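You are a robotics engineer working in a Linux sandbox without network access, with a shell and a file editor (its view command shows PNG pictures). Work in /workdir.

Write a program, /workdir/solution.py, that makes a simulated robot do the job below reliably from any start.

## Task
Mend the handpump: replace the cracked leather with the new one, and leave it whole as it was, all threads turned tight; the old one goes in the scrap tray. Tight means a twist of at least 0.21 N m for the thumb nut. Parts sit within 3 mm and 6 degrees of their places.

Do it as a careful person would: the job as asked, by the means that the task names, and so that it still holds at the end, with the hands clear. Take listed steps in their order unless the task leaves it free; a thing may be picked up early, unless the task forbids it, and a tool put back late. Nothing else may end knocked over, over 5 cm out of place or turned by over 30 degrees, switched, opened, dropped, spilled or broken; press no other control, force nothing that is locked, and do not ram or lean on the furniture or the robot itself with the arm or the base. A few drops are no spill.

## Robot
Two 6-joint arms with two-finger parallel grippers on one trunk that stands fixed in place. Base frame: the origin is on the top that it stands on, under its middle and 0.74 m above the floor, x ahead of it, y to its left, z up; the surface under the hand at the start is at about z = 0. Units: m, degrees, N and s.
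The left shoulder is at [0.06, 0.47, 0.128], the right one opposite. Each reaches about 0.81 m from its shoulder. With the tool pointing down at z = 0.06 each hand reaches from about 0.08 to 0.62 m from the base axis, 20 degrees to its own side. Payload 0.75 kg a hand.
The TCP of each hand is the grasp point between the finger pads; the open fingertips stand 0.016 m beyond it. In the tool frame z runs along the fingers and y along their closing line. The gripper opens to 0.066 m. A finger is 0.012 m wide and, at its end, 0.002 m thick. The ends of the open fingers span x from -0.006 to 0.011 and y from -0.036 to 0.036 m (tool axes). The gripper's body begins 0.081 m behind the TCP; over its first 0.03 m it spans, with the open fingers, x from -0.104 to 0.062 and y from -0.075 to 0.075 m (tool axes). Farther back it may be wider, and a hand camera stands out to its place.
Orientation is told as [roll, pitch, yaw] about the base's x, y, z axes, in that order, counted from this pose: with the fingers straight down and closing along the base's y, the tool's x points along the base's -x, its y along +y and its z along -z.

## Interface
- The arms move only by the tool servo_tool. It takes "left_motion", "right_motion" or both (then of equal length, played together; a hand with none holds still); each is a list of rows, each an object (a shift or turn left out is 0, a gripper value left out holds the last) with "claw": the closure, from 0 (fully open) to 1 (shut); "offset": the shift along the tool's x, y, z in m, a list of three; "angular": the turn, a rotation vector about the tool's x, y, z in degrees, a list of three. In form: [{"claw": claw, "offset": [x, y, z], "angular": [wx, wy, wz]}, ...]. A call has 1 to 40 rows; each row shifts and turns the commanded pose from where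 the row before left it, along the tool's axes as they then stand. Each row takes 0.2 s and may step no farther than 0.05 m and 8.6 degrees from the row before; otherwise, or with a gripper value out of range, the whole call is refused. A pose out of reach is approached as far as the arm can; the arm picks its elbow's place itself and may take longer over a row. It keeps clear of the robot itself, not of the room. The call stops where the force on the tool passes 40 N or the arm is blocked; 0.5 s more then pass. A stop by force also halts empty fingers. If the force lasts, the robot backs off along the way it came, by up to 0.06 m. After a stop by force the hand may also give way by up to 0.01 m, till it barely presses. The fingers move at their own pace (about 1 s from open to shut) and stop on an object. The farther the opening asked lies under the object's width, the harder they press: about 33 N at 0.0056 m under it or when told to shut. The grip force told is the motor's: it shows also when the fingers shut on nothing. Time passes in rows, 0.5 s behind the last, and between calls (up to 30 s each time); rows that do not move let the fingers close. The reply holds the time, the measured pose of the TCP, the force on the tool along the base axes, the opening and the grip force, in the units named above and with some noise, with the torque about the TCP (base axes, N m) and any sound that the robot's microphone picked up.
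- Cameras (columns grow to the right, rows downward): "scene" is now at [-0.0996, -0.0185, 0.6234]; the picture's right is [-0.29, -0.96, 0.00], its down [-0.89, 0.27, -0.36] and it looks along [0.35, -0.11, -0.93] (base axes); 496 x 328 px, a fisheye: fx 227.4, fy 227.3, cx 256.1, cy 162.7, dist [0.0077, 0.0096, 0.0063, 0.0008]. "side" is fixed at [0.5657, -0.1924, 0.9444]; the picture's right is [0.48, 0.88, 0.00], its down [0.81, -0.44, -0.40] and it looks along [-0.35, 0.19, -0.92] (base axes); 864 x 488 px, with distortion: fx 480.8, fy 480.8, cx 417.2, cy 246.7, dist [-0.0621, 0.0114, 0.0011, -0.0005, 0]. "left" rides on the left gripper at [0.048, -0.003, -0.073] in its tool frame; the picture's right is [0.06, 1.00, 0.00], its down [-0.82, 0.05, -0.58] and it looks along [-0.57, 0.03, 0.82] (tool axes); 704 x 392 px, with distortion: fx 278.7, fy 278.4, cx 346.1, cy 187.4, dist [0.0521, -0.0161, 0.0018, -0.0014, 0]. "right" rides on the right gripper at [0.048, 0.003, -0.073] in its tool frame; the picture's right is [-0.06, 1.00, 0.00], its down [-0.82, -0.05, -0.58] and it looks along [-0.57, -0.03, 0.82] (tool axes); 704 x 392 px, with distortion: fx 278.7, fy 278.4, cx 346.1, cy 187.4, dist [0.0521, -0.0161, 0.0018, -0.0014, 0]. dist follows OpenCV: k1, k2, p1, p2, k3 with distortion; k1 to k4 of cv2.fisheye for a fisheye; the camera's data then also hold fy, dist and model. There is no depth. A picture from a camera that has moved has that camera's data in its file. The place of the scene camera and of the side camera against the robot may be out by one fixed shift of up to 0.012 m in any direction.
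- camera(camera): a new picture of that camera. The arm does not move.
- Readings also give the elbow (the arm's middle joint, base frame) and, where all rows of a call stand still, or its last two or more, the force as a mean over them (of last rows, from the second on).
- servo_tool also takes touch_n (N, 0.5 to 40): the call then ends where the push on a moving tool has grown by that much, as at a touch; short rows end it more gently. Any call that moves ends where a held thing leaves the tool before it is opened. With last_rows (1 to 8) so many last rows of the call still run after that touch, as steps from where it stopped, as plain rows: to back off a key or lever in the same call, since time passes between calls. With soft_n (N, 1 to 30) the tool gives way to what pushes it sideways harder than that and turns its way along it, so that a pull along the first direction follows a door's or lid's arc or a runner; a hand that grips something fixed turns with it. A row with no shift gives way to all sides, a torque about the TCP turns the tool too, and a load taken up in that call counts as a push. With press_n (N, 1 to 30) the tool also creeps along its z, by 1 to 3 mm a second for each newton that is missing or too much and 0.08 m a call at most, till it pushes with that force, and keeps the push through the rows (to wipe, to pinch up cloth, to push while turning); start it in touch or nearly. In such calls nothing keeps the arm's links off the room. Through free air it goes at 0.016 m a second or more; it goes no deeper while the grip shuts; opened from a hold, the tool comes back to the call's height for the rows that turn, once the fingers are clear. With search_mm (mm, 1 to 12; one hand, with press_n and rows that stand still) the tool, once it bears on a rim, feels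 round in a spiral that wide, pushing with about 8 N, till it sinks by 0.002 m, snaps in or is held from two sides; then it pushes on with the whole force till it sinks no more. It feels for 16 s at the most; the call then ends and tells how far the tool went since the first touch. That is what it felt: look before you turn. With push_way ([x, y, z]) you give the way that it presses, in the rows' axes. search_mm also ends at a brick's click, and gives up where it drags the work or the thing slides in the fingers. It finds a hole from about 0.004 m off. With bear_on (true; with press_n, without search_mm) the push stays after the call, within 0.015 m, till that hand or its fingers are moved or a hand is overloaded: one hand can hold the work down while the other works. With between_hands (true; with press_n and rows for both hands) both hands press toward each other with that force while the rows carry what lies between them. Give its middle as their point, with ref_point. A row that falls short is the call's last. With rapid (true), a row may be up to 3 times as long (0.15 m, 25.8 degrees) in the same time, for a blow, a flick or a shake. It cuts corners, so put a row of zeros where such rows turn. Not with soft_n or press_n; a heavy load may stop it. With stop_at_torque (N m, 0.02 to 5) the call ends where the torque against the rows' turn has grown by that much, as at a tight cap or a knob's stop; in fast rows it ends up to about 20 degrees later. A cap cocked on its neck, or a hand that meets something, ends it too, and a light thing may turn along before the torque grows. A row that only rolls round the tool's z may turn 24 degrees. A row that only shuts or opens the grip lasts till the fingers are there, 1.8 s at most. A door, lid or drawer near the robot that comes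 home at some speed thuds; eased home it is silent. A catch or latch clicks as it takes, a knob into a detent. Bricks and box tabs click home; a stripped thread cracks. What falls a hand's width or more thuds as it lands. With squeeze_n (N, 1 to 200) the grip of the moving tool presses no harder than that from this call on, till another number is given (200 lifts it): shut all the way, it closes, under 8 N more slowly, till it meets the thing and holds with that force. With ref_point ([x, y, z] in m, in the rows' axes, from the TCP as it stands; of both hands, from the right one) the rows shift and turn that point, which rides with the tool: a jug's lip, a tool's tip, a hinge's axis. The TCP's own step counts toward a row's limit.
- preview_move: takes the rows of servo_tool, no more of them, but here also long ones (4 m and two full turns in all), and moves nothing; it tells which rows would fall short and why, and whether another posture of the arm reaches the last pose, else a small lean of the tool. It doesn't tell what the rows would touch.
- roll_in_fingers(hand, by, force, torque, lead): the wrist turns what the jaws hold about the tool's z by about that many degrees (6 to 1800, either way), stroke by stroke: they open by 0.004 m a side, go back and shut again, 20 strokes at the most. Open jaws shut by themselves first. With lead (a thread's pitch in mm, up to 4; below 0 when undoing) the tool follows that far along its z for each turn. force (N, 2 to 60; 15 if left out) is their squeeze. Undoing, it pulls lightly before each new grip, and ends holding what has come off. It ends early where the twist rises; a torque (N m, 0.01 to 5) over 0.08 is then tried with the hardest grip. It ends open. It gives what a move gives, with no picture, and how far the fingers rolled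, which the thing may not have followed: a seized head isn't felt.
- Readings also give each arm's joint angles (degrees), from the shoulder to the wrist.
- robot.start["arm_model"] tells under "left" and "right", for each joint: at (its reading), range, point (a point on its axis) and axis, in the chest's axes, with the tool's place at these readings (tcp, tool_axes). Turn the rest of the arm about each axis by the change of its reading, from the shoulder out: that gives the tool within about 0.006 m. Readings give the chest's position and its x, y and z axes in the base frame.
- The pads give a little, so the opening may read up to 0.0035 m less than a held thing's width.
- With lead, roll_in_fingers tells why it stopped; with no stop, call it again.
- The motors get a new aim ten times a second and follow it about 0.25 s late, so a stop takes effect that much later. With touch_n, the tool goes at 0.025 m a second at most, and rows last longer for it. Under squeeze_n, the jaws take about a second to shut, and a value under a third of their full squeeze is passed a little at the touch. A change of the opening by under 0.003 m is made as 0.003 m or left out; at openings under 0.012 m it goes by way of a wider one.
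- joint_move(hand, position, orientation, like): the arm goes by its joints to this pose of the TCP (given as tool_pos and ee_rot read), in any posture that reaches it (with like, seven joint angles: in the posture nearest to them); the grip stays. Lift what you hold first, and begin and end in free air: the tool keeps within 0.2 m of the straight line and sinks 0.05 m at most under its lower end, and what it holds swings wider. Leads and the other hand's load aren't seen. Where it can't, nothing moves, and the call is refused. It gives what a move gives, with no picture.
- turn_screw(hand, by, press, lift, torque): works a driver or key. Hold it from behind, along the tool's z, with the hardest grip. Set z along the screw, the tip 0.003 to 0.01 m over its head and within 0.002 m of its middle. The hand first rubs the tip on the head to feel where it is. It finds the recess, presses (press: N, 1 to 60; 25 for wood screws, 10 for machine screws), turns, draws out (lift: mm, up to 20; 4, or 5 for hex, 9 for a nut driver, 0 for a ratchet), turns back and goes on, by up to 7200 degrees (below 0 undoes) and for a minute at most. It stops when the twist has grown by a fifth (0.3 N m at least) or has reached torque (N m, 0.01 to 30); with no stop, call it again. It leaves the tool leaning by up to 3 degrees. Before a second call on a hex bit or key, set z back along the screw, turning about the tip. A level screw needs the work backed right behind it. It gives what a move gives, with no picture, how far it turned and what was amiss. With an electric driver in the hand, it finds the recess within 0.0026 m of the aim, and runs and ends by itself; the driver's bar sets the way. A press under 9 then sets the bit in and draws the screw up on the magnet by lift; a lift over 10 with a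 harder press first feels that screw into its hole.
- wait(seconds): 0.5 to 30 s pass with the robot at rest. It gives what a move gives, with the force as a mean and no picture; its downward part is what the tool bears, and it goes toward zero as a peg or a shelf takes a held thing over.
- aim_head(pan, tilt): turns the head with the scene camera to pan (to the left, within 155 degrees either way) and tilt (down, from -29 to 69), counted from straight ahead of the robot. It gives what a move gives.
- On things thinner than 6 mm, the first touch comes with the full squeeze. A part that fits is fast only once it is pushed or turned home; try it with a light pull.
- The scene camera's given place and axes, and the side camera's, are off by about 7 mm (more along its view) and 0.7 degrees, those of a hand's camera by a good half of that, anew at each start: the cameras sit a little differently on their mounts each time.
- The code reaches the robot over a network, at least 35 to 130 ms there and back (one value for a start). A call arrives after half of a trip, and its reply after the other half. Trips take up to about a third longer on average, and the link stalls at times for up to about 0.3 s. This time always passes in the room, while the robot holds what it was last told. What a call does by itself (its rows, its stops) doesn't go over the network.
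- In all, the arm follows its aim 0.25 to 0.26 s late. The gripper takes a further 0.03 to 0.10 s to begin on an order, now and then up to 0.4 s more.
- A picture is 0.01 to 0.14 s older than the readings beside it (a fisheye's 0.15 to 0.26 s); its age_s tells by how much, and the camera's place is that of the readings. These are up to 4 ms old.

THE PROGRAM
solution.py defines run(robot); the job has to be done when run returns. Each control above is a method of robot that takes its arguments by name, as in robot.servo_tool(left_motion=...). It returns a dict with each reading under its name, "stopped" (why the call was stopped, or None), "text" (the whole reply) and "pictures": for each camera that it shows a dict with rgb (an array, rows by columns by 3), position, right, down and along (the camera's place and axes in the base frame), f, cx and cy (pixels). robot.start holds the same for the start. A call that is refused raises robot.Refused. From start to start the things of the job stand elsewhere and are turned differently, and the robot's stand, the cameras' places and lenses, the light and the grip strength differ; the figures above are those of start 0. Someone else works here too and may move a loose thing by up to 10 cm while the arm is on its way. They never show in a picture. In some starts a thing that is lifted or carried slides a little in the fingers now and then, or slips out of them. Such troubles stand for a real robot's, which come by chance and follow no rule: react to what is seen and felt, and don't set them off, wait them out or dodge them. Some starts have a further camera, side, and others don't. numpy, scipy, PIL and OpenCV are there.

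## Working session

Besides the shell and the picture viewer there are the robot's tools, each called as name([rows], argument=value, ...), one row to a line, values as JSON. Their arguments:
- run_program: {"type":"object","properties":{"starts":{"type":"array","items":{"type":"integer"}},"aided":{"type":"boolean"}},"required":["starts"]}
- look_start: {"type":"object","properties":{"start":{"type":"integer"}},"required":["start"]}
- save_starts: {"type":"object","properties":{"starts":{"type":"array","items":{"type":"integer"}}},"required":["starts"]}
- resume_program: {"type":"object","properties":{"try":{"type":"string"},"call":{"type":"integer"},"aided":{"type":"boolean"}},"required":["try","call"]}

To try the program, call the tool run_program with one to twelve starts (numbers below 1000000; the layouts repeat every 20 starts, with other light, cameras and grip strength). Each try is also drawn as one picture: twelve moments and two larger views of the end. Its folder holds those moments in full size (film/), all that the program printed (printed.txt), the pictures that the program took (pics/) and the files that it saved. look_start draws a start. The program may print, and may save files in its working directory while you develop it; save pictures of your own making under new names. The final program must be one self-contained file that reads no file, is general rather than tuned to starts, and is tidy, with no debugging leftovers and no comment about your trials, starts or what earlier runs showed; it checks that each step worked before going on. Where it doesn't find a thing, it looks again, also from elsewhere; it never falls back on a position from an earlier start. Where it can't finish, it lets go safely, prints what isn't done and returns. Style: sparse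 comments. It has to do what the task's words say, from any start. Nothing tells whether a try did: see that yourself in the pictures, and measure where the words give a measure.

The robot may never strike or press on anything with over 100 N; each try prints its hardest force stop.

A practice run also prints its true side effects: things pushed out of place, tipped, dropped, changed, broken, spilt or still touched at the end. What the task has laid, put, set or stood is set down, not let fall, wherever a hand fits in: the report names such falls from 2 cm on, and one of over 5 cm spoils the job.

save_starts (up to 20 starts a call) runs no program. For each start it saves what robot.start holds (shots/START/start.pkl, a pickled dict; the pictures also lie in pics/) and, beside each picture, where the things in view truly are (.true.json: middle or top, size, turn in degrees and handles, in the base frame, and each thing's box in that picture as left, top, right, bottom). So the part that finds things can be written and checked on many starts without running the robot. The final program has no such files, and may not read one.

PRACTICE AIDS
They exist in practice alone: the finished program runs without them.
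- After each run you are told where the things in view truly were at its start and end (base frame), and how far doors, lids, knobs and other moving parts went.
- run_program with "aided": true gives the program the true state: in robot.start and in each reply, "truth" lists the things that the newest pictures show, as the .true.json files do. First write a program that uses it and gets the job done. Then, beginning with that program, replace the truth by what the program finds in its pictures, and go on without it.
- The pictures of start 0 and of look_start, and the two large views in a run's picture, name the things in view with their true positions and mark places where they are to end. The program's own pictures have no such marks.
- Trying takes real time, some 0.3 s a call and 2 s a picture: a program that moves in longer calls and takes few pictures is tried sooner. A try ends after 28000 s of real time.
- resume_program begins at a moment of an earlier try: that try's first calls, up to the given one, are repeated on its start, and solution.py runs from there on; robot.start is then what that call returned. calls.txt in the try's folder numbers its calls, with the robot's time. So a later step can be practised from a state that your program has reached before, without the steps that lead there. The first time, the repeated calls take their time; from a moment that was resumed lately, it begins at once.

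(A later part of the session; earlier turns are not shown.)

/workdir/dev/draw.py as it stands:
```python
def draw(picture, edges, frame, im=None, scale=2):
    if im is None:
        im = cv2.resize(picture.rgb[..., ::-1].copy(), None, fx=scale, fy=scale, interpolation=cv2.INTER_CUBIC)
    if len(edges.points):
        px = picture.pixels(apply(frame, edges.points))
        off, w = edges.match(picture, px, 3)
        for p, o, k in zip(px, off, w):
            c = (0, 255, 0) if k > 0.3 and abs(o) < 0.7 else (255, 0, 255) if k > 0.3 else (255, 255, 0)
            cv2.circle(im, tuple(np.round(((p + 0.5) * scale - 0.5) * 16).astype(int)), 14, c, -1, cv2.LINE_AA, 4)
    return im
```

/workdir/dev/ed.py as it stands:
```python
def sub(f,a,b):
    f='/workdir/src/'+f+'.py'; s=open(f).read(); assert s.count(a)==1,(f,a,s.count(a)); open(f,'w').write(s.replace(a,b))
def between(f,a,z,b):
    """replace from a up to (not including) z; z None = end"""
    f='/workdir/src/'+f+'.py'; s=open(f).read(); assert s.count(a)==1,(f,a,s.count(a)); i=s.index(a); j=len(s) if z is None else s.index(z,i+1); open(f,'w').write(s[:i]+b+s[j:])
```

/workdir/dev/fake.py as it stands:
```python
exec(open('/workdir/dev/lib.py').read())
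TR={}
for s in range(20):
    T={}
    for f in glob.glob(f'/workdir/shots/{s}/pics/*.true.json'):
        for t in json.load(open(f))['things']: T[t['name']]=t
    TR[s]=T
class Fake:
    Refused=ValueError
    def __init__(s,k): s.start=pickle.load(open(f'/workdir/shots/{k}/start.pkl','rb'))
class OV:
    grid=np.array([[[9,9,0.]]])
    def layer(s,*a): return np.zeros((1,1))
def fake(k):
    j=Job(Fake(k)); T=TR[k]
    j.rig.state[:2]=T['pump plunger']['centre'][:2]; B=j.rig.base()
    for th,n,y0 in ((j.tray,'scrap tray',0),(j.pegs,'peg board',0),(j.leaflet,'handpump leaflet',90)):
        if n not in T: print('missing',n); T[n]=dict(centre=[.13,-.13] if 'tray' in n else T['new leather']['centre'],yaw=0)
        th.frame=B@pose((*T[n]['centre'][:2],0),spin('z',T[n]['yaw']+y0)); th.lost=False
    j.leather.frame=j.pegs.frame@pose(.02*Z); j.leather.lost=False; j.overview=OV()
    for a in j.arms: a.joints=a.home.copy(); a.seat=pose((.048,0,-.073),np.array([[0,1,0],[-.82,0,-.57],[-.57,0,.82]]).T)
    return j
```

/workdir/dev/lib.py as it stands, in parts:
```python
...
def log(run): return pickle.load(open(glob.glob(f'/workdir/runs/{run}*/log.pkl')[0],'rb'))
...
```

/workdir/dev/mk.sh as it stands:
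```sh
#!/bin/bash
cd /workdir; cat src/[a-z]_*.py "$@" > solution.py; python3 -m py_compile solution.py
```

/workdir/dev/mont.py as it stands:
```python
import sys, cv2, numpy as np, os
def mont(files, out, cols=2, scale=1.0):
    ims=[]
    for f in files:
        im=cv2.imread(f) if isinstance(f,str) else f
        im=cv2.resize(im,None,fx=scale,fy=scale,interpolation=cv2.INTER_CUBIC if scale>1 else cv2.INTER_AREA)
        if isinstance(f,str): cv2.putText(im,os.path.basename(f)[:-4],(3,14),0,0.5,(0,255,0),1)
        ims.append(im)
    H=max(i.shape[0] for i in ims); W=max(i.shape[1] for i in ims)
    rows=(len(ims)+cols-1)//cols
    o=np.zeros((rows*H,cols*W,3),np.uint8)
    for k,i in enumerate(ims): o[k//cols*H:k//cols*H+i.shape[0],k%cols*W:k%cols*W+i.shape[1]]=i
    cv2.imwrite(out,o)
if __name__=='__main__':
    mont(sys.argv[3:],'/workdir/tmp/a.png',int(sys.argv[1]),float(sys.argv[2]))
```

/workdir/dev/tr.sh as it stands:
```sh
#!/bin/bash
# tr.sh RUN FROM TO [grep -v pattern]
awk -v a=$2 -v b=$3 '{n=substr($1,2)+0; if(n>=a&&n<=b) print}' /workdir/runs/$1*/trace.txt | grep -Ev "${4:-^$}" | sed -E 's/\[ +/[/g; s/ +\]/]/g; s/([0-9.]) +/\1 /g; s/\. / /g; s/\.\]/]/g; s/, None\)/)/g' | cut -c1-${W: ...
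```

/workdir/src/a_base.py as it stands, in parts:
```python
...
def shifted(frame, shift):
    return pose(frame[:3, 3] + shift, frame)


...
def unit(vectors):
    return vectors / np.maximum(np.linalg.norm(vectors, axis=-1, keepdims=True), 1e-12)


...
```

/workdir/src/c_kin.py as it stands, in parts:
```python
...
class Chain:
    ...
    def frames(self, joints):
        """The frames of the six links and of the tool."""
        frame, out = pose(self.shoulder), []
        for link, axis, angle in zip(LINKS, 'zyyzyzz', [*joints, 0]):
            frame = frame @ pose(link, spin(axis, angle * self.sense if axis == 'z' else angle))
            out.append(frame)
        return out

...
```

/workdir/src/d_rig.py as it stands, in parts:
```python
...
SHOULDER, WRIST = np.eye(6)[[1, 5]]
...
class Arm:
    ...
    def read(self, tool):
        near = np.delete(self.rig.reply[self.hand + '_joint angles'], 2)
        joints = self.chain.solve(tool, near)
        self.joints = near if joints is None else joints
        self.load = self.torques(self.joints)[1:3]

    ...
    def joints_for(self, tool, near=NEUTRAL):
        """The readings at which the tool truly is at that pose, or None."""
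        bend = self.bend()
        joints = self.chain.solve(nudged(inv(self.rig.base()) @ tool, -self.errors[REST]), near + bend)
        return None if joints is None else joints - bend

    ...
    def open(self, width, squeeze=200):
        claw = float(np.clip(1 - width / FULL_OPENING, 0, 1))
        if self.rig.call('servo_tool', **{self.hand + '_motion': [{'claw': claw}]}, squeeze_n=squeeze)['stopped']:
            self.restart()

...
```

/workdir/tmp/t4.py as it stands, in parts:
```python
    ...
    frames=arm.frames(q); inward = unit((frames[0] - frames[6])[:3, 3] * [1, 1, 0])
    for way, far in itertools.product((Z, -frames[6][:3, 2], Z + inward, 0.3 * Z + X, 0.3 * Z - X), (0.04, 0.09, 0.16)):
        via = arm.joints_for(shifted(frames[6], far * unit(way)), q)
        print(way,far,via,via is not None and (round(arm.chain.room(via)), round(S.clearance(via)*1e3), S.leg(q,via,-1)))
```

```bash
cd /workdir; cat > tmp/e.py <<'E'
exec(open('dev/ed.py').read())
sub('e_space','''            for way, far in itertools.product((Z, -frames[6][:3, 2], Z + inward, 0.3 * Z + X, 0.3 * Z - X), (0.04, 0.09, 0.16)):
                via = arm.joints_for(shifted(frames[6], far * unit(way)), joints)
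                if via''','''            ways = itertools.product((Z, -frames[6][:3, 2], Z + inward, 0.3 * Z + X, 0.3 * Z - X), (0.04, 0.09, 0.16))
            for via in [*(arm.joints_for(shifted(frames[6], far * unit(way)), joints) for way, far in ways),
                        *(joints - SHOULDER * lift for lift in (4, 9, 16))]:
                if via''')
E
python3 tmp/e.py; (python3 dev/t3.py 0 1 2 3 4 5 6 7 8 9 > tmp/t3a.txt 2>&1 &) ; timeout 570 python3 dev/t3.py 10 11 12 13 14 15 16 17 18 19 > tmp/t3b.txt 2>&1; cat tmp/t3a.txt tmp/t3b.txt
```

```text
 0 [0, inf] [8, 2]|leL0 20/17 r1,3 c23 @0.01,0.19|riR14 20/17 r1,4 c19 @-0.07,-0.17|baL14 21/16 r1,2 c13 @-0.23,0.09|weL0 16/17 r4,3 c11 @-0.15,-0.07|crR10 7/18 r3,5 c9|neR25 19/10 r1,4 c10|weL0 21/16 r1,4 c11|baL14 21/21 r4,4 c13|leL0 21/20 r1,4 c23|riR14 21/20 r1,3 c19 47s max 5
 1 [0, inf] [0, 1]|leL0 20/17 r1,3 c23 @0.05,0.18|riL0 20/16 r1,4 c23 @0.15,-0.02|baL0 21/16 r1,3 c13 @0.21,0.14|weL0 16/18 r4,3 c11 @-0.16,0.00|crR10 6/18 r3,3 c9|neL4 14/15 r1,5 c11|weL0 21/16 r3,4 c11|baL0 21/21 r1,4 c13|leL0 21/20 r1,3 c23|riL0 20/20 r1,3 c23 54s max 5
 2 [0, 28] [0, 0]|leL0 20/17 r1,4 c23 @-0.04,0.18|riL0 20/16 r1,3 c23 @-0.12,-0.16|baL0 21/16 r1,3 c13 @0.22,0.10|weL0 16/17 r4,4 c11 @0.04,0.18|crR5 9/18 r4,5 c11|neL0 17/15 r3,4 c12|weL0 21/16 r1,5 c11|baL0 21/21 r1,3 c13|leL0 21/20 r1,4 c23|riL0 20/20 r4,3 c23 53s max 5
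missing scrap tray
 3 [0, inf] [0, 1]|leL0 20/17 r1,3 c23 @0.05,0.18|riL0 20/17 r1,3 c23 @-0.16,-0.08|baL0 21/15 r1,3 c13 @0.23,0.16|weL0 16/18 r4,4 c11 @0.12,0.02|crL4 15/12 r4,5 c11|neL29 16/14 r3,5 c11|weL0 21/16 r1,3 c11|baL0 21/21 r1,4 c13|leL0 21/20 r1,3 c23|riL0 21/20 r3,3 c21 53s max 4
 4 [0, 20] [0, 0]|leL0 20/17 r1,4 c23 @0.01,0.19|riR4 20/17 r1,4 c22 @-0.08,-0.17|baL0 20/16 r1,4 c13 @0.21,0.15|weL0 16/18 r3,2 c11 @-0.16,-0.01|crR0 12/19 r4,4 c12|neR0 20/12 r1,5 c12|weL0 21/16 r2,4 c11|baL0 21/20 r1,4 c13|leL0 21/20 r1,4 c23|riR4 21/20 r1,4 c19 47s max 5
 5 [0, 28] [0, 0]|leL0 20/17 r1,4 c23 @-0.04,0.18|riL0 20/16 r1,3 c23 @-0.12,-0.16|baL0 21/16 r1,3 c13 @0.15,0.22|weR10 11/13 r5,2 c10 @-0.00,-0.36|crR5 9/18 r4,6 c11|neL5 16/15 r1,6 c11|weR10 21/11 r1,6 c10|baL0 21/21 r1,4 c13|leL0 21/20 r1,4 c23|riL0 20/20 r4,3 c23 51s max 5
 6 [0, inf] [8, 2]|leL0 20/17 r1,3 c23 @0.01,0.19|riR14 20/17 r1,4 c19 @-0.07,-0.17|baL14 21/16 r1,2 c13 @-0.23,0.09|weL0 16/17 r4,3 c11 @-0.15,-0.07|crR10 7/18 r3,4 c9|neR25 19/10 r1,4 c10|weL0 21/16 r1,4 c11|baL14 21/21 r4,4 c13|leL0 21/20 r1,4 c23|riR14 21/20 r1,3 c19 41s max 5
 7 [0, inf] [0, 1]|leL0 20/17 r1,2 c23 @0.05,0.18|riL0 20/17 r1,3 c23 @-0.16,-0.08|baL0 21/16 r1,3 c13 @0.21,0.14|weL0 16/18 r4,3 c11 @0.12,-0.02|crR10 6/17 r3,5 c9|neL0 17/15 r3,4 c12|weL0 21/16 r1,3 c11|baL0 21/21 r1,4 c13|leL0 21/20 r1,2 c22|riL0 21/20 r3,3 c21 49s max 5
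 8 [0, inf] [0, 1]|leL0 20/17 r1,3 c23 @0.05,0.18|riL0 20/16 r1,4 c23 @0.15,-0.02|baL0 21/16 r1,3 c13 @0.21,0.14|weL0 16/18 r4,3 c11 @-0.16,0.00|crR10 6/18 r3,5 c9|neL4 16/15 r1,5 c11|weL0 21/16 r3,4 c11|baL0 21/21 r1,4 c13|leL0 21/20 r1,3 c23|riL0 20/20 r1,3 c23 53s max 5
 9 [0, 25] [0, 0]|leL0 20/17 r1,2 c23 @0.05,0.18|riL4 20/16 r1,3 c22 @-0.05,-0.18|baL0 21/15 r1,5 c13 @0.21,0.24|weL29 18/14 r4,5 c14 @-0.05,-0.26|crR5 11/18 r4,6 c11|neL0 17/15 r3,5 c12|weR10 21/13 r1,5 c10|baL0 21/21 r1,6 c13|leL0 21/20 r1,3 c23|riR4 21/20 r1,3 c22 68s max 6
10 [0, 24] [2, 0]|leL0 20/17 r1,3 c23 @-0.07,0.17|riR10 20/17 r1,2 c20 @0.10,-0.17|baL10 21/16 r1,2 c13 @-0.23,0.13|weL0 16/18 r4,2 c11 @-0.14,-0.03|crR4 10/18 r5,5 c11|neR4 20/10 r1,5 c11|weL0 21/16 r1,3 c11|baL10 21/21 r4,4 c13|leL0 21/20 r1,3 c22|riR10 21/20 r1,3 c20 47s max 5
11 [0, 28] [0, 0]|leL0 20/17 r1,4 c23 @-0.04,0.18|riL0 20/16 r1,3 c23 @-0.12,-0.16|baL0 21/16 r1,2 c13 @0.22,0.08|weL0 16/17 r4,4 c11 @0.04,0.18|crR5 9/19 r3,5 c11|neR4 20/9 r2,5 c11|weL0 21/16 r1,5 c11|baL0 21/21 r1,3 c13|leL0 21/20 r1,4 c23|riL0 20/20 r4,3 c23 53s max 5
12 [0, 8] [8, 0]|leL0 20/17 r1,3 c23 @0.05,0.18|riR0 20/17 r1,4 c23 @-0.08,-0.18|baL9 21/14 r1,3 c13 @0.21,0.26|weR0 17/18 r3,3 c13 @-0.16,0.00|crR0 15/19 r4,3 c12|neR0 20/15 r1,5 c12|weR0 21/17 r2,3 c13|baL9 21/21 r1,4 c13|leL0 21/20 r1,3 c23|riR0 21/20 r1,3 c23 51s max 5
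13 [0, 13] [13, 0]|leL0 20/17 r1,4 c23 @-0.04,0.18|riR0 20/17 r1,2 c23 @-0.14,-0.10|baL14 20/16 r1,2 c13 @0.18,0.20|weR0 16/18 r3,3 c13 @-0.14,0.00|crR0 15/19 r4,5 c12|neR0 20/15 r1,5 c12|weR0 21/16 r1,4 c13|baL14 21/20 r1,3 c13|leL0 21/20 r1,3 c23|riR0 21/20 r1,4 c23 48s max 5
14 [0, 28] [0, 0]|leL0 20/17 r1,4 c23 @-0.04,0.18|riL0 20/15 r1,3 c23 @0.12,0.14|baL0 21/14 r1,3 c13 @0.15,0.30|weL0 16/17 r4,4 c11 @0.04,0.18|crR5 9/19 r4,6 c11|neL4 16/15 r3,5 c11|weL0 21/16 r1,4 c11|baL0 21/21 r1,6 c13|leL0 21/20 r1,4 c23|riL0 21/20 r1,3 c23 58s max 5
missing peg board
15 [0, 25] [0, 0]|leL0 20/17 r1,3 c23 @0.05,0.18|riL0 20/16 r1,5 c21 @0.13,0.08|baL0 21/15 r1,4 c13 @0.23,0.22|weL0 16/15 r3,3 c11 @0.09,0.26|crR5 11/18 r4,5 c11|neL0 18/15 r5,6 c12|weL0 21/16 r4,6 c11|baL0 21/21 r1,5 c13|leL0 21/20 r1,3 c23|riL0 21/20 r1,4 c23 66s max 4
16 [0, inf] [0, 1]|leL0 20/17 r1,3 c23 @0.05,0.18|riL0 20/17 r1,3 c23 @-0.16,-0.08|baL0 21/15 r1,2 c13 @0.23,0.10|weL0 16/18 r4,3 c11 @-0.16,0.00|crR10 6/18 r3,5 c9|neL0 17/15 r3,5 c12|weL0 21/16 r3,4 c11|baL0 20/21 r1,3 c13|leL0 21/20 r1,3 c23|riL0 21/20 r3,3 c21 50s max 5
17 [0, inf] [0, 1]|leL0 20/17 r1,3 c23 @0.05,0.18|riL0 20/16 r1,4 c23 @0.15,-0.02|baL0 21/16 r1,3 c13 @0.21,0.14|weL0 16/18 r4,3 c11 @-0.16,0.00|crR10 6/18 r3,4 c9|neL4 16/15 r3,5 c11|weL0 21/16 r3,4 c11|baL0 21/21 r1,4 c13|leL0 21/20 r1,3 c23|riL0 20/20 r1,3 c23 47s max 4
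18 [0, 16] [0, 0]|leL0 20/17 r1,4 c23 @-0.06,0.17|riR0 20/16 r1,2 c23 @-0.12,-0.25|baL0 21/15 r1,4 c13 @0.12,0.25|weL0 16/15 r3,4 c11 @0.26,0.17|crR0 14/19 r4,4 c12|neR0 20/14 r1,5 c12|weL0 21/16 r1,4 c11|baL0 21/21 r1,4 c13|leL0 21/20 r3,4 c23|riR0 21/20 r1,4 c23 52s max 4
19 [0, 8] [8, 0]|leL0 20/17 r1,3 c23 @0.05,0.18|riR0 20/17 r1,2 c23 @-0.16,-0.08|baL9 21/15 r1,3 c13 @0.23,0.18|weR0 17/18 r3,3 c13 @-0.16,0.00|crR0 15/19 r4,4 c12|neR0 20/15 r1,4 c12|weR0 21/17 r2,3 c13|baL9 21/21 r1,5 c13|leL0 21/20 r1,3 c23|riR0 21/20 r3,4 c23 52s max 5
```

```bash
cd /workdir; dev/mk.sh dev/dbg.py; wc -l solution.py
```

```text
1800 solution.py
```

run_program(starts=[0,1], aided=true)

```text
start 0: the program ran to its end; ended at 367 s after 204 calls; force stops 1, the hardest at 40 N; side effects: none; picture: runs/014_start0/film.png
truly, at the start (base frame, m): new leather middle [0.441, -0.169, 0.023], turned -101.0 degrees; pump barrel middle [0.354, 0.05, 0.09], turned -90.0 degrees; thumb nut middle [0.375, 0.114, 0.15], turned -90.0 degrees; thumb nut middle [0.375, -0.014, 0.15], turned -90.0 degrees; lift pump scrap top [0.31, -0.283, 0.004], turned -85.0 degrees; pump plunger middle [0.375, 0.05, 0.117], slid to -0.0 (shut 0.0, open 0.04); scrap tray middle [0.31, -0.283, 0.013], turned -85.0 degrees; peg board middle [0.441, -0.169, 0.012], turned -101.0 degrees; handpump leaflet middle [0.622, -0.105, 0.133], turned -94.0 degrees
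truly, at the end (base frame, m): new leather middle [0.441, -0.169, 0.023], turned -101.0 degrees; pump barrel middle [0.355, 0.05, 0.09], turned -90.0 degrees; thumb nut middle [0.303, 0.222, 0.008], turned 49.0 degrees; thumb nut middle [0.375, -0.014, 0.153], turned -81.0 degrees; lift pump scrap top [0.31, -0.283, 0.004], turned -85.0 degrees; scrap tray middle [0.31, -0.283, 0.013], turned -85.0 degrees
truly, parts that move: pump plunger slides from 0 (shut) to 40 (open) mm: -0 at the start, -0 to -0 on the way, -0 at the end
Trying again: the right hand met something at the right thumb nut
Stopped: the right arm does not reach far enough. Not done: take off the right thumb nut; lift off the barrel; take off the weight; lay the cracked leather in the tray; fit the new leather; put the weight back; put the barrel back; screw on the left thumb nut; screw on the right thumb nut; tighten the thumb nuts
calls 204 pictures 33 cpu 25

start 1: the program ran to its end; ended at 1662 s after 1042 calls; force stops 0; side effects: none; picture: runs/014_start1/film.png
truly, at the start (base frame, m): new leather middle [0.278, -0.088, 0.023], turned -93.0 degrees; pump barrel middle [0.254, 0.1, 0.09], turned -90.0 degrees; thumb nut middle [0.275, 0.164, 0.15], turned -90.0 degrees; thumb nut middle [0.275, 0.036, 0.15], turned -90.0 degrees; lift pump scrap top [0.145, -0.215, 0.004], turned -68.0 degrees; pump plunger middle [0.275, 0.1, 0.117], slid to -0.0 (shut 0.0, open 0.04); peg board middle [0.278, -0.088, 0.012], turned -93.0 degrees; handpump leaflet middle [0.452, -0.259, 0.133], turned -97.0 degrees; scrap tray middle [0.145, -0.215, 0.013], turned -68.0 degrees
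truly, at the end (base frame, m): new leather middle [0.275, 0.1, 0.045], turned 15.0 degrees; pump barrel middle [0.254, 0.101, 0.09], turned -91.0 degrees; thumb nut middle [0.275, 0.164, 0.15], turned 141.0 degrees; thumb nut middle [0.275, 0.036, 0.15], turned 47.0 degrees; cracked leather middle [0.141, -0.21, 0.007], turned -134.0 degrees; lift pump scrap top [0.144, -0.21, 0.004], turned -69.0 degrees; handpump leaflet middle [0.452, -0.259, 0.133], turned -97.0 degrees; pump plunger middle [0.275, 0.1, 0.117], slid to -0.0 (shut 0.0, open 0.04); scrap tray middle [0.144, -0.21, 0.013], turned -69.0 degrees
truly, parts that move: pump plunger slides from 0 (shut) to 40 (open) mm: -0 at the start, -0 to 1.3 on the way, -0 at the end
Trying again: the weight slipped out of the fingers
Trying again: the right thumb nut does not go down into its place
Trying again: the right thumb nut does not go down into its place
The pump is mended.
calls 1042 pictures 155 cpu 138
```

```bash
cd /workdir; ls runs | tail -4; W=230 dev/tr.sh 014_start0 135 204 'learn|settle' | tail -70
```

```text
012_start1
013_start1
014_start0
014_start1
#135 push h/lag/side/F -30.1/-0.1/0.3/-4 -26.9/-1.9/0.8/-3 -19.0/1.0/0.9/-6 -14.4/-0.4/0.7/-4 -7.8/1.2/0.3/-2 -3.9/-1.1/0.4/-5 1.6/-0.6/0.5/-4
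#136 fit left thumb nut s0.46 n44 u0.7 d [0.2 0.4 -0 0.5 -0 -0] at [0.1 64.5 186.2] tilt 0.6 T(0, 64, 186) T(0, -64, 142)
#136 fit left thumb nut s0.46 n45 u0.4 d [0.3 0.1 0.1 1.8 1 0.1] at [-0.3 64.5 186.1] tilt 2.2 T(0, 64, 186) T(0, -64, 142)
#136 put left left thumb nut aside 0.0 t=251
#139 drive left 3 [-69.2 171.4 59.1] miss [-0.1 -0.4 -1.1] q [46 6 116 1 57 34] bias [0.09 0.12 -0.06 -0.08] drag [1.16 0.35]
#140 fit left thumb nut s0.54 n52 u0.3 d [-0.1 0 0.4 -0.1 0.5 0] at [-69.3 172 36.4] tilt 0.5 T(-70, 172, 36)2 T(0, -64, 142)
#140 fit left thumb nut s0.56 n55 u0.4 d [-0.7 0.3 0.9 -0.9 -0.7 0.2] at [-68.7 172.1 35.9] tilt 0.9 T(-70, 172, 36)2 T(0, -64, 142)
#143 fit left thumb nut s0.68 n66 u0.2 d [-0.1 -0 0.2 -0 0 -0] at [-69.8 172.1 11.6] tilt 0.1 T(-71, 172, 12)1 T(0, -64, 142)
#143 fit left thumb nut s0.69 n69 u0.4 d [0.2 0.3 -0.5 -1.3 -0.6 0.1] at [-70 172.5 12.4] tilt 1.4 T(-71, 172, 12)1 T(0, -64, 142)
#148 push h/lag/side/F 17.6/-0.7/0.9/2 16.6/0.9/1.5/3 11.7/-2.0/2.1/2 8.9/-0.8/2.2/2 8.2/1.3/1.2/16
#150 open 0.046 F[1.7, -1.1, -0.9] T[0.02, 0.02, -0.01] w46.0 g0
#152 fit left thumb nut s0.91 n79 u0.5 d [-1.4 -0 -0.3 0 0 0] at [-72.3 171.9 -0] tilt 0.0 T(-72, 172, 0) T(0, -64, 142)
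#153 undo right thumb nut t=278
#154 open 0.046 F[0.4, 1.0, 1.5] T[-0.06, 0.11, -0.04] w46.0 g0
#155 drive left 1 [-134 375.8 321.4] miss [2.9 -0.6 -2] q [15 -30 100 0 110 15] bias [0.32 -0.13 -0.01 0.09] drag [0.89 0.43]
#157 drive right 2 [1.5 -65 198.2] miss [-2 0.2 -1.4] q [55 41 33 3 98 15] bias [0.15 0.27 0.01 0.13] drag [0.93 0.4]
#158 fit right thumb nut s0.62 n53 u0.2 d [-0.1 0 0.2 0 0 0] at [-0.1 -64 142.2] tilt 0.0 T(-72, 172, 0) T(0, -64, 142)
#158 fit right thumb nut s0.63 n53 u0.2 d [-0.2 0 0.4 0.3 0.2 -0] at [-0.2 -64 142.4] tilt 0.4 T(-72, 172, 0) T(0, -64, 142)
#162 open 0.046 F[-7.1, -11.5, -4.0] T[0.14, -0.07, 0.02] w46.0 g0
#163 twist 122 -> 121.8 aim 122.0 F[-4.6, -7.4, -2.9] T[0.1, -0.05, -0.04] w46.0 g0 None
#169 fit right thumb nut s0.64 n69 u1.0 d [0.2 0.8 0.2 -0.2 0.1 0] at [-0 -63.2 142.5] tilt 0.2 T(-72, 172, 0) T(0, -64, 142)
#169 fit right thumb nut s0.64 n70 u0.5 d [0.2 0.9 0.3 -0.1 0.2 0] at [-0.1 -63.1 142.7] tilt 0.2 T(-72, 172, 0) T(0, -64, 142)
#172 open 0 F[7.6, 10.1, 0.0] T[-0.28, 0.3, -0.02] w28.5 g32
#173 twist 92 -> 92.5 aim 92.0 F[-2.1, -3.8, -5.3] T[0.04, 0.11, -0.02] w28.5 g33 None
#174 twist -122 -> -121.6 aim -122.0 F[3.6, 2.0, -0.8] T[-0.12, 0.04, -0.04] w28.3 g33 None
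#175 open 0.046 F[6.6, 10.1, 2.7] T[-0.07, 0.01, -0.02] w46.2 g0
#176 twist 122 -> 121.5 aim 122.0 F[7.0, 10.2, 3.1] T[-0.1, 0.05, 0.01] w46.2 g0 None
#179 fit right thumb nut s0.67 n75 u0.4 d [0 -0.2 0.7 0 0 0] at [-0.1 -63.2 143.5] tilt 0.0 T(-72, 172, 0) T(0, -64, 143)
#179 fit right thumb nut s0.67 n75 u0.2 d [-0 -0.2 0.7 -0.1 0.1 0] at [-0.1 -63.2 143.5] tilt 0.1 T(-72, 172, 0) T(0, -64, 143)
#185 open 0 F[7.1, 8.2, 8.7] T[-0.38, 0.12, 0.01] w28.3 g33
#186 twist 92 -> 92.3 aim 92.0 F[1.6, 1.8, 5.3] T[-0.06, 0.08, -0.05] w28.3 g33 None
#187 twist -122 -> -121.2 aim -122.0 F[2.2, 1.7, 0.9] T[-0.04, 0.2, -0.01] w28.3 g33 None
#188 open 0.046 F[-5.1, -7.6, -3.7] T[0.11, -0.14, -0.03] w46.2 g0
#189 twist 122 -> 121.7 aim 122.0 F[-4.8, -8.3, -3.9] T[0.13, -0.03, -0.01] w46.2 g0 None
#192 fit right thumb nut s0.70 n77 u0.4 d [0 -0.1 0.7 0.1 0 0] at [-0 -63.3 144.1] tilt 0.1 T(-72, 172, 0) T(0, -64, 144)
#192 fit right thumb nut s0.70 n77 u0.2 d [-0 0 0.8 0.2 0.2 0.1] at [-0.1 -63.2 144.3] tilt 0.3 T(-72, 172, 0) T(0, -64, 144)
#196 open 0 F[-3.2, -3.1, -1.2] T[0.08, 0.0, 0.02] w28.1 g33
#197 twist 92 -> 92.7 aim 92.0 F[-7.1, -7.4, 0.0] T[0.28, -0.12, -0.03] w28.1 g33 None
#198 twist -122 -> -121.0 aim -122.0 F[-2.0, -3.0, 0.0] T[-0.17, 0.07, -0.01] w28.1 g33 None
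#199 open 0.046 F[4.0, 5.4, 2.0] T[-0.18, 0.11, 0.0] w46.0 g0
#200 !! servo_tool stopped in row 12 (right hand): the force on the tool passed its limit at 40 N (the readings are from after the stop); the commanded pose is now the measured one
#200 twist 122 -> 62.4 aim 62.4 F[4.8, 6.9, 3.4] T[-0.1, 0.09, 0.04] w46.0 g0 stopped in row 12 (right hand): the force on the tool passed its limit at 40 N (the readings are from after the stop); the commanded pose is now the mea
#201 TROUBLE the right hand met something at the right thumb nut
#204 drive right 3 [-127.2 -483.9 323.8] miss [-4.8 5.7 -2.2] q [12 -29 99 1 109 12] bias [0.6 0.13 -0.54 0.5] drag [0.98 0.3]
```

```bash
cd /workdir; cat > tmp/l.py <<'E'
exec(open('/workdir/dev/lib.py').read())
L=log(sys.argv[1]); h=sys.argv[2]
for k in range(int(sys.argv[3]),int(sys.argv[4])+1):
    n,kw,r=L[k-1]
    if 'clock' in r: print(k,n,len(kw.get(h+'_motion',[])),r['clock'],r[h+'_joint angles'],r[h+'_tool_pos'],r[h+'_wrist_force'],r[h+'_ft_torque'])
print(L[int(sys.argv[4])-2][2]['text'])
E
python3 tmp/l.py 014_start0 right 186 201; tail -5 runs/014_start0/calls.txt | cut -c1-300; ls runs/014_start0/film
```

```text
186 servo_tool 3 331.4 [55.0, 44.5, 0.0, 32.3, 3.0, 99.5, 92.3] [0.371, -0.0073, 0.1695] [1.6, 1.8, 5.3] [-0.06, 0.08, -0.05]
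187 servo_tool 11 334.1 [54.9, 44.2, 0.0, 32.8, 2.6, 99.0, -121.3] [0.3735, -0.0087, 0.1701] [2.2, 1.7, 0.9] [-0.04, 0.2, -0.01]
188 servo_tool 1 335.1 [55.0, 44.1, 0.0, 32.7, 2.6, 99.2, -122.0] [0.3724, -0.0082, 0.1709] [-5.1, -7.6, -3.7] [0.11, -0.14, -0.03]
189 servo_tool 13 338.4 [55.2, 44.1, 0.0, 32.7, 2.8, 99.1, 121.6] [0.3709, -0.0066, 0.1714] [-4.8, -8.3, -3.9] [0.13, -0.03, -0.01]
190 servo_tool 2 339.4 [55.0, 44.4, 0.0, 32.8, 2.9, 99.0, 121.8] [0.3716, -0.0067, 0.1686] [-0.1, 0.5, 1.9] [-0.11, 0.07, -0.02]
191 servo_tool 2 340.5 [55.0, 44.3, 0.0, 32.9, 2.9, 99.0, 121.8] [0.3716, -0.0071, 0.1681] [-2.4, -3.7, -2.1] [0.1, -0.14, -0.01]
193 servo_tool 2 342.0 [55.0, 44.3, 0.0, 33.1, 2.9, 99.5, 121.8] [0.3703, -0.0091, 0.1667] [-5.6, -8.8, -4.5] [0.16, -0.03, -0.01]
194 servo_tool 2 343.0 [55.0, 44.3, 0.0, 32.7, 2.9, 99.0, 121.8] [0.372, -0.0067, 0.1697] [-4.2, -6.7, -3.2] [0.11, -0.1, 0.02]
195 servo_tool 2 344.0 [55.0, 44.6, 0.0, 32.8, 3.0, 99.0, 121.8] [0.3719, -0.0071, 0.1665] [-6.5, -11.6, -4.3] [0.15, -0.13, -0.01]
196 servo_tool 1 345.2 [55.1, 44.6, 0.0, 33.5, 3.0, 98.5, 121.8] [0.3713, -0.0064, 0.1621] [-3.2, -3.1, -1.2] [0.08, 0.0, 0.02]
197 servo_tool 3 346.4 [55.1, 45.0, 0.0, 32.7, 3.0, 99.4, 92.6] [0.3707, -0.007, 0.1622] [-7.1, -7.4, 0.0] [0.28, -0.12, -0.03]
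198 servo_tool 11 349.2 [54.8, 45.0, 0.0, 32.7, 2.7, 99.2, -121.2] [0.3741, -0.0085, 0.1628] [-2.0, -3.0, 0.0] [-0.17, 0.07, -0.01]
199 servo_tool 1 350.2 [54.9, 45.1, 0.0, 32.7, 2.7, 98.9, -121.7] [0.3741, -0.0073, 0.1612] [4.0, 5.4, 2.0] [-0.18, 0.11, 0.0]
200 servo_tool 13 353.1 [56.9, 45.0, 0.0, 33.7, 4.9, 101.4, 62.4] [0.3451, -0.0018, 0.1575] [4.8, 6.9, 3.4] [-0.1, 0.09, 0.04]
201 servo_tool 2 354.1 [56.8, 44.8, 0.0, 32.5, 4.9, 102.0, 61.4] [0.3462, -0.0015, 0.166] [-1.4, -1.4, -3.3] [0.1, -0.15, -0.03]
clock: 353.1
left_tool_pos: [0.2354, 0.4217, 0.3264]
left_ee_rot: [-0.5, -1.5, 0.0]
left_wrist_force: [0.4, 0.2, 1.3]
left_ft_torque: [0.05, 0.13, -0.02]
left_grip_width: 0.046
left_grasp_force: 0.1
left_joint angles: [15.3, -30.8, 0.0, 99.4, 0.1, 109.9, 15.3]
left_elbow: [-0.0389, 0.4972, 0.4162]
right_tool_pos: [0.3451, -0.0018, 0.1575]
right_ee_rot: [2.1, 4.3, -4.4]
right_wrist_force: [4.8, 6.9, 3.4]
right_ft_torque: [-0.1, 0.09, 0.04]
right_grip_width: 0.046
right_grasp_force: 0.0
right_joint angles: [56.9, 45.0, 0.0, 33.7, 4.9, 101.4, 62.4]
right_elbow: [0.1991, -0.2571, 0.298]
right joints allow a turn about the tool's z of: [110.0, -230.0]
chest position: [0.0003, 0.0001, 0.1279]
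chest axes: [[1.0, 0.0, 0.0], [0.0, 1.0, 0.0], [0.0, 0.0, 1.0]]
head pan, tilt: [-12.0, 61.9]
stops so far: 1, the hardest at 40 N
stopped in row 12 (right hand): the force on the tool passed its limit at 40 N (the readings are from after the stop); the commanded pose is now the measured one
200 353.1 s servo_tool
201 354.1 s servo_tool
202 356.8 s servo_tool
203 365.4 s servo_tool
204 367.4 s servo_tool
00_0s.png
01_15s.png
02_49s.png
03_69s.png
04_94s.png
05_123s.png
06_145s.png
07_186s.png
08_223s.png
09_263s.png
10_327s.png
11_367s.png
```

View /workdir/runs/014_start0/film.png

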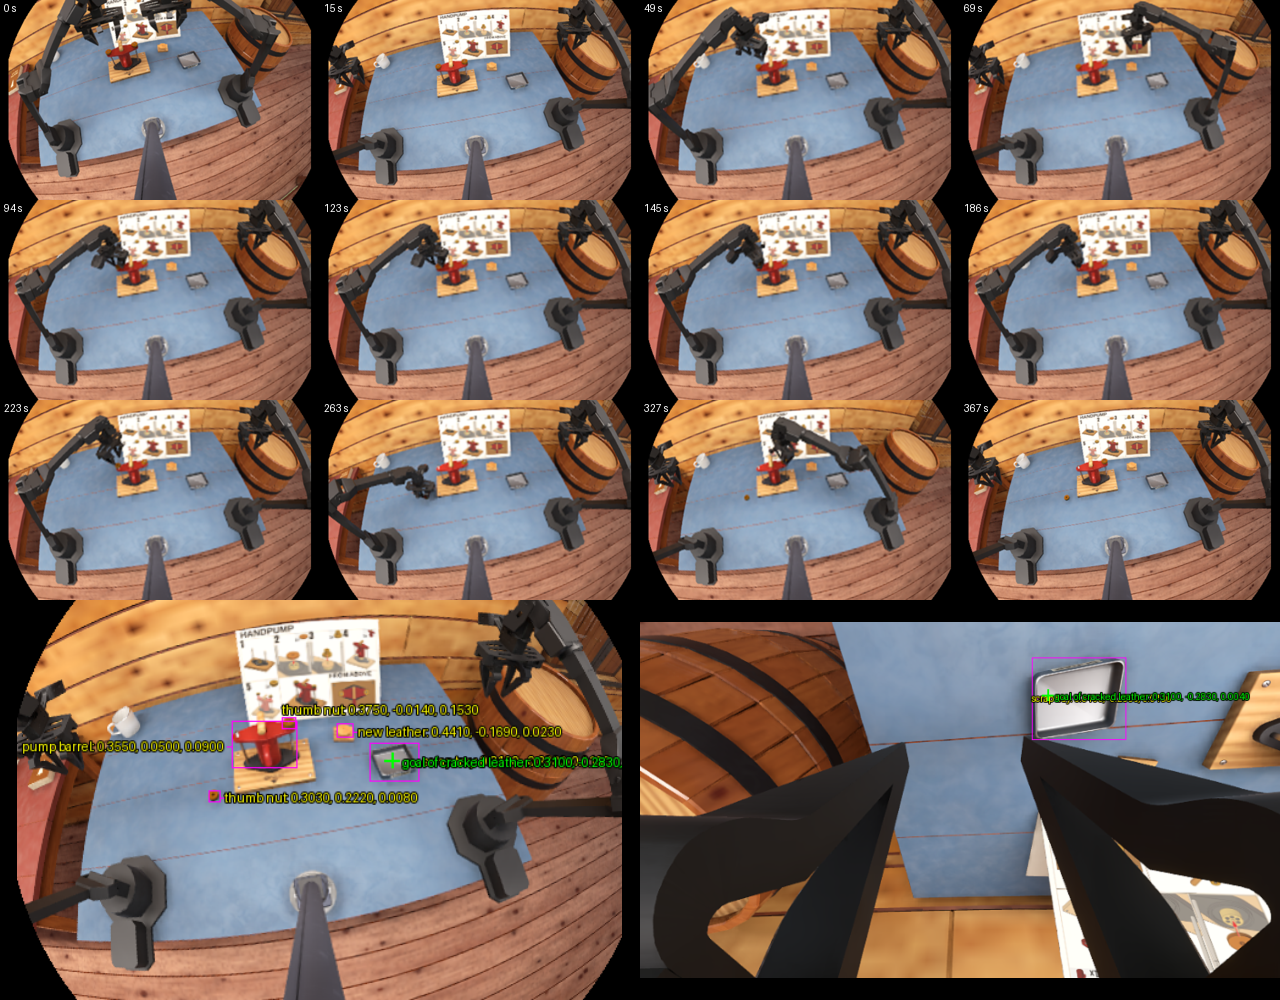

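```bash
cd /workdir; grep -n -E "TROUBLE|^#[0-9]+ +(carry|undo|run_down|tighten|sight_barrel|seek) " runs/014_start1/trace.txt | cut -d: -f2- | cut -c1-120
```

```text
#23 seek new leather t=44
#23  seek peg board t=44
#27 seek scrap tray t=57
#29 undo left thumb nut t=62
#111 carry left thumb nut aside t=205
#145 undo right thumb nut t=259
#233 carry right thumb nut aside t=406
#275 carry barrel aside t=469
#319 carry weight aside t=534
#346   TROUBLE the weight slipped out of the fingers
#346  TROUBLE the weight slipped out of the fingers
#346 carry weight aside t=573
#346  seek weight t=573
#349 carry cracked leather scrap tray t=577
#389  seek scrap tray t=651
#391  seek cracked leather t=655
#393 carry new leather [ 0.  0. 42.] 0.022 t=658
#457 carry weight [ 0.  0. 47.] 0.016999999999999998 t=767
#522 carry barrel [ 0.  0. 30.] 0.0262 t=861
#588 sight_barrel t=982
#592 carry left thumb nut [  0.  64. 150.] 0.009000000000000015 t=988
#646 run_down left thumb nut t=1065
#706 carry right thumb nut [  0. -64. 150.] 0.009000000000000015 t=1171
#761   TROUBLE the right thumb nut does not go down into its place
#761  TROUBLE the right thumb nut does not go down into its place
#761 carry right thumb nut [  0. -64. 150.] 0.009000000000000015 t=1258
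#789   TROUBLE the right thumb nut does not go down into its place
#789  TROUBLE the right thumb nut does not go down into its place
#789 carry right thumb nut [  0. -64. 150.] 0.009000000000000015 t=1290
#858 run_down right thumb nut t=1384
#912 tighten right thumb nut t=1478
#990 tighten left thumb nut t=1584
#1017 tighten right thumb nut t=1620
```

```bash
cd /workdir; W=210 dev/tr.sh 014_start1 334 392 'learn|settle|scan' | uniq -w 12; echo; W=210 dev/tr.sh 014_start1 736 858 'learn|drive|open' | sed -E 's/ T\(0, 64, 14[0-9]\)//' | uniq -w 12
```

```text
#336 open 0 F[1.9, -5.8, 3.2] T[0.16, 0.02, -0.04] w16.4 g32
#344 push h/lag/side/F -31.1/-1.1/0.7/-5 -26.6/-1.6/0.5/-5 -20.3/-0.3/0.5/-6 -15.8/-0.8/0.7/-6 -11.2/-1.2/0.7/-5 -6.4/-1.4/0.5/-5 -1.4/-1.4/0.8/-5 4.2/-0.8/0.4/-6
#345 fit weight s0.68 n64 u0.5 d [-0.5 0.2 -0.1 0.3 -0.1 0] at [-0.2 -0.6 86.3] tilt 0.5 T(0, -1, 86)1
#345 put left weight aside 0.0 t=570
#346 !! servo_tool stopped in row 5 (left hand): the held thing left the tool; the commanded pose is now the measured one
#346 TROUBLE the weight slipped out of the fingers
#346 carry weight aside t=573
#346 seek weight t=573
#348 drive left 2 [-19.6 27 299.4] miss [-1 0.8 -1] q [61 8 66 -0 104 1] bias [0.07 0.36 0.05 0.02] drag [1.13 0.53]
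#349 fit weight s0.18 n7 u0.3 d [-1.3 -0.3 -0.1 -0 -0.1 -0.1] at [0.2 -3.2 118.1] tilt 0.1 T(92, -36, 0)
#349 carry cracked leather scrap tray t=577
#349 plan right lean 10
#349 take right cracked leather [0.7 1.2 15.9] t=577
#350 open 0.054 F[0.5, -0.5, 0.2] T[0.02, -0.03, 0.01] w53.9 g0
#351 drive left 1 [-37 320.4 319.3] miss [2.7 1.4 0.7] q [16 -30 100 0 110 16] bias [0.26 0.17 0.05 0.02] drag [1.02 0.43]
#354 drive right 3 [-0.6 2.8 95.5] miss [1.3 -1.6 -0.4] q [69 53 31 2 87 12] bias [0.26 0.39 -0.15 -0.11] drag [0.69 0.19]
#355 fit cracked leather s0.87 n51 u0.9 d [-0.3 0.7 0.1 -0.1 0 -0] at [-0.3 0.7 42.1] tilt 0.1 T(0, 1, 42)
#360 fit cracked leather s0.82 n39 u0.1 d [0 0 -0.2 -0.1 0 -0] at [-0.3 0.7 41.9] tilt 0.1 T(0, 1, 42)
#364 fit cracked leather s0.77 n29 u0.0 d [0 0 -0 -0 -0 -0] at [-0.2 0.7 41.9] tilt 0.0 T(0, 1, 42)
#366 open 0 F[6.5, 14.3, 3.5] T[-0.26, 0.07, 0.01] w43.1 g18
#370 push h/lag/side/F -27.1/2.9/0.2/-4 -20.7/1.4/0.8/-1 -8.7/7.0/1.7/-2 3.0/6.7/1.4/-2
#371 fit cracked leather s0.59 n48 u1.3 d [0 -0.9 0.2 0.2 0.4 -0] at [0.3 1.6 80.1] tilt 0.3 T(1, 2, 80)1
#371 put right cracked leather scrap tray 0.0 t=617
#374 drive right 3 [-129.4 -312.2 113.4] miss [1 -1.9 -2.7] q [78 -16 130 -8 62 70] bias [-0.1 0.08 -0.19 -0.02] drag [0.88 0.5]
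#375 fit cracked leather s0.48 n62 u1.6 d [1.4 0.1 -0.6 0.1 -3.8 -0] at [-132.1 -313.3 97.9] tilt 4.1 T(-133, -312, 97)1
#375 fit scrap tray s0.45 n74 u0.8 d [0.6 -1.1 1.2 0 0.1 -0.4] at [-129 -315.8 2.1] tilt 0.1 T(-130, -315, 0)
#376 drive right 1 [-125.4 -315.1 57] miss [0 0.6 0.2] q [74 -9 135 -4 52 66] bias [-0.13 0.1 -0.25 -0.12] drag [0.86 0.51]
#377 fit cracked leather s0.65 n56 u1.5 d [-1.3 -0.1 0.7 -0.2 3.5 0.1] at [-127.9 -315.5 40.9] tilt 3.6 T(-131, -315, 38)4
#379 fit cracked leather s0.74 n65 u0.2 d [-0.1 -0 0.1 -0.1 0.1 -0] at [-129.2 -315.8 18.6] tilt 0.4 T(-133, -315, 18)1
#384 push h/lag/side/F 17.6/-1.0/0.5/4 14.2/-1.3/1.5/4 11.3/-0.9/0.4/3 7.9/-1.4/0.7/3 6.8/0.9/0.8/18
#386 open 0.054 F[1.1, -1.7, 0.8] T[0.01, 0.05, 0.03] w53.9 g0
#388 fit cracked leather s0.76 n72 u1.6 d [-1.7 4.2 -0.5 -0.1 0 0.1] at [-131 -310.7 4.5] tilt 0.1 T(-134, -310, 4)
#389 seek scrap tray t=651
#390 drive right 1 [-177.4 -330.3 227.1] miss [0.9 0.6 -1.8] q [80 -23 113 3 90 63] bias [0.09 0.2 -0.18 -0.01] drag [0.76 0.46]
#391 fit scrap tray s0.70 n152 u1.7 d [-1.2 5 -1.2 -0.7 1.3 -0] at [-130.3 -310.9 0.9] tilt 1.5 T(-131, -310, 0)
#391 seek cracked leather t=655
#392 drive right 1 [-165.8 -320.7 182.5] miss [0.9 0.2 2.9] q [78 -19 119 3 82 61] bias [-0.05 0.06 -0.26 0.06] drag [0.68 0.39]

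#736 settle 1 [0.8 -0.7 0.7 -0.1 -0.1 -0]
#737 fit right thumb nut s0.47 n50 u0.1 d [0.1 0 -0.1 -0.1 -0.1 -0] at [-0.7 -63.3 184.7] tilt 0.2 T(-1, -63, 185)1
#738 settle 1 [0.6 0.7 -0.4 0.2 -0.2 0.1]
#739 fit right thumb nut s0.50 n53 u0.3 d [0.2 0 -0.3 -0.1 -0.5 -0] at [-0.7 -65.1 167.1] tilt 0.2 T(-1, -65, 167)1
#745 settle 6 [-0.1 -0.2 0.3 0.4 0.1 -0]
#746 fit right thumb nut s0.53 n57 u0.2 d [0.1 -0 -0.2 0.1 0.1 -0] at [0.1 -64.1 161.9] tilt 0.8 T(0, -64, 162)2
#756 dip 10 left 2.0 at [1.4 -65.5 158] F[-0.4, 1.6, 10.9] T[0.28, 0.14, 0.0] w28.2 g33
#760 push h/lag/side/F 13.1/3.1/2.1/3 12.3/4.2/2.5/8 12.1/6.1/2.9/10 12.1/8.1/3.0/14
#761 TROUBLE the right thumb nut does not go down into its place
#761 carry right thumb nut [0 -64 150] 0.009000000000000015 t=1258
#761 put left right thumb nut [0 -64 150] 0.009000000000000015 t=1258
#763 fit right thumb nut s0.45 n48 u0.1 d [0.1 -0 -0.1 0 0 -0] at [0.4 -65.3 187.1] tilt 0.3 T(1, -65, 187)2
#764 settle 1 [-0.6 1.1 -1.4 0.4 0.1 -0]
#765 fit right thumb nut s0.47 n50 u0.0 d [0 -0 -0 -0 -0.1 -0] at [0.8 -65.1 186.4] tilt 0.4 T(1, -65, 187)2
#766 settle 1 [-0.8 -0.5 -1 0.2 0.2 -0]
#767 fit right thumb nut s0.52 n55 u0.1 d [-0 0 0 0.1 -0.2 -0] at [0.7 -63.8 167.3] tilt 0.6 T(0, -64, 168)2
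#774 settle 7 [0.4 0.3 -1.6 0.1 0.1 -0.1]
#775 fit right thumb nut s0.55 n58 u0.1 d [-0 0 -0 0 -0.3 0] at [-0.2 -64.2 163.4] tilt 0.6 T(0, -64, 164)2
#786 dip 11 left 1.7 at [2.7 -66.6 157.7] F[-2.3, 2.8, 10.5] T[0.34, 0.13, 0.0] w28.2 g33
#788 push h/lag/side/F 11.6/1.9/1.6/4 11.5/3.8/1.6/11
#789 TROUBLE the right thumb nut does not go down into its place
#789 carry right thumb nut [0 -64 150] 0.009000000000000015 t=1290
#789 put left right thumb nut aside t=1290
#794 fit right thumb nut s0.54 n56 u0.3 d [-0 -0.1 0.1 0.2 0.5 -0] at [-150.9 -99.7 35.8] tilt 0.7 T(-151, -99, 37)1
#795 settle 1 [-0.2 -0.1 0.4 0.2 -0 -0]
#796 fit right thumb nut s0.59 n62 u0.2 d [0 0 -0.1 0.1 -0.4 -0] at [-150.7 -99.8 11.6] tilt 0.5 T(-152, -100, 13)1
#805 push h/lag/side/F 18.5/0.6/1.1/1 16.7/0.8/1.1/-0 15.1/1.2/0.9/2 13.0/1.1/1.3/2 9.1/-0.7/2.0/2 6.6/-0.5/1.9/6 6.6/2.0/1.5/3 6.5/3.9/1.0/10 6.3/5.7/1.1/12
#809 fit right thumb nut s0.85 n76 u0.5 d [-0.9 -0.2 0.7 -0 0 0] at [-152.6 -99.4 -1] tilt 0.0 T(-153, -100, 0)
#810 plan left lean 0
#810 take left right thumb nut [0 0 21] t=1322
#812 settle 0 [1.1 -0.5 -1.8 0.1 -0.1 0.1]
#813 fit right thumb nut s0.92 n73 u0.1 d [0.1 0.1 -0.2 -0 -0 0] at [-152.5 -99.3 -1.1] tilt 0.0 T(-153, -100, 0)
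#814 settle 1 [0.3 -0.4 0.5 -0.3 -0.1 -0]
#815 fit right thumb nut s0.84 n80 u0.2 d [-0 -0.1 0.4 -0 -0 0] at [-152.5 -99.5 -0.7] tilt 0.0 T(-153, -100, 0)
#816 settle 1 [0.1 -0.3 0.1 -0.3 -0.1 -0]
#817 fit right thumb nut s0.73 n77 u0.2 d [-0 0.1 0.2 0 -0.1 -0] at [-152.5 -99.4 -0.5] tilt 0.1 T(-153, -100, 0)
#819 settle 2 [0.4 0.8 -0.6 0.3 -0.1 -0.1]
#827 push h/lag/side/F -30.9/-0.9/0.4/-5 -24.9/0.1/0.3/-6 -20.6/-0.7/0.3/-6 -15.8/-0.9/0.5/-5 -11.1/-1.2/0.2/-4 -5.1/-0.2/0.4/-6 -0.2/-0.2/1.0/-5
#828 fit right thumb nut s0.59 n62 u1.2 d [-0.2 -0.7 0.2 -0.9 -0.2 -0] at [-152.4 -101.2 34.1] tilt 0.9 T(-153, -102, 35)1
#828 put left right thumb nut [0 -64 150] 0.009000000000000015 t=1346
#833 fit right thumb nut s0.50 n53 u0.1 d [0 -0 0.1 0.1 0.2 -0] at [-1.1 -65.7 182.8] tilt 0.5 T(-2, -65, 184)1
#836 settle 3 [0.6 0.7 -1 0.3 -0 0]
#837 fit right thumb nut s0.50 n53 u0.1 d [-0 -0 0 0.1 0.1 -0.1] at [-0.4 -64.8 186] tilt 0.4 T(-1, -65, 187)1
#838 settle 1 [0.1 0.2 0.8 -0.1 0.1 0]
#839 fit right thumb nut s0.55 n58 u0.2 d [-0.1 0 0.1 -0.1 -0.3 -0] at [-0.1 -65.5 165] tilt 0.4 T(-1, -66, 167)1
#840 settle 1 [0.3 0.3 -0.6 -0.4 0.3 0.1]
#841 fit right thumb nut s0.55 n58 u0.1 d [-0.1 0 0.1 -0 -0.2 -0] at [-0.2 -65.4 162.9] tilt 0.6 T(-1, -66, 165)1
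#848 dip 7 left 0.7 at [0.1 -65.6 156.7] F[0.0, -1.0, 11.1] T[0.25, 0.04, 0.02] w28.2 g33
#853 push h/lag/side/F 10.9/2.2/0.7/3 6.0/-0.6/0.9/3 1.3/-2.7/0.9/5 1.3/1.9/0.9/10 1.1/3.8/1.0/17
#857 fit right thumb nut s0.50 n48 u0.7 d [-0.1 -0.3 -1 0.1 0 -0] at [-0.2 -64.3 149.1] tilt 0.1 T(0, -64, 150)
#858 run_down right thumb nut t=1384
```

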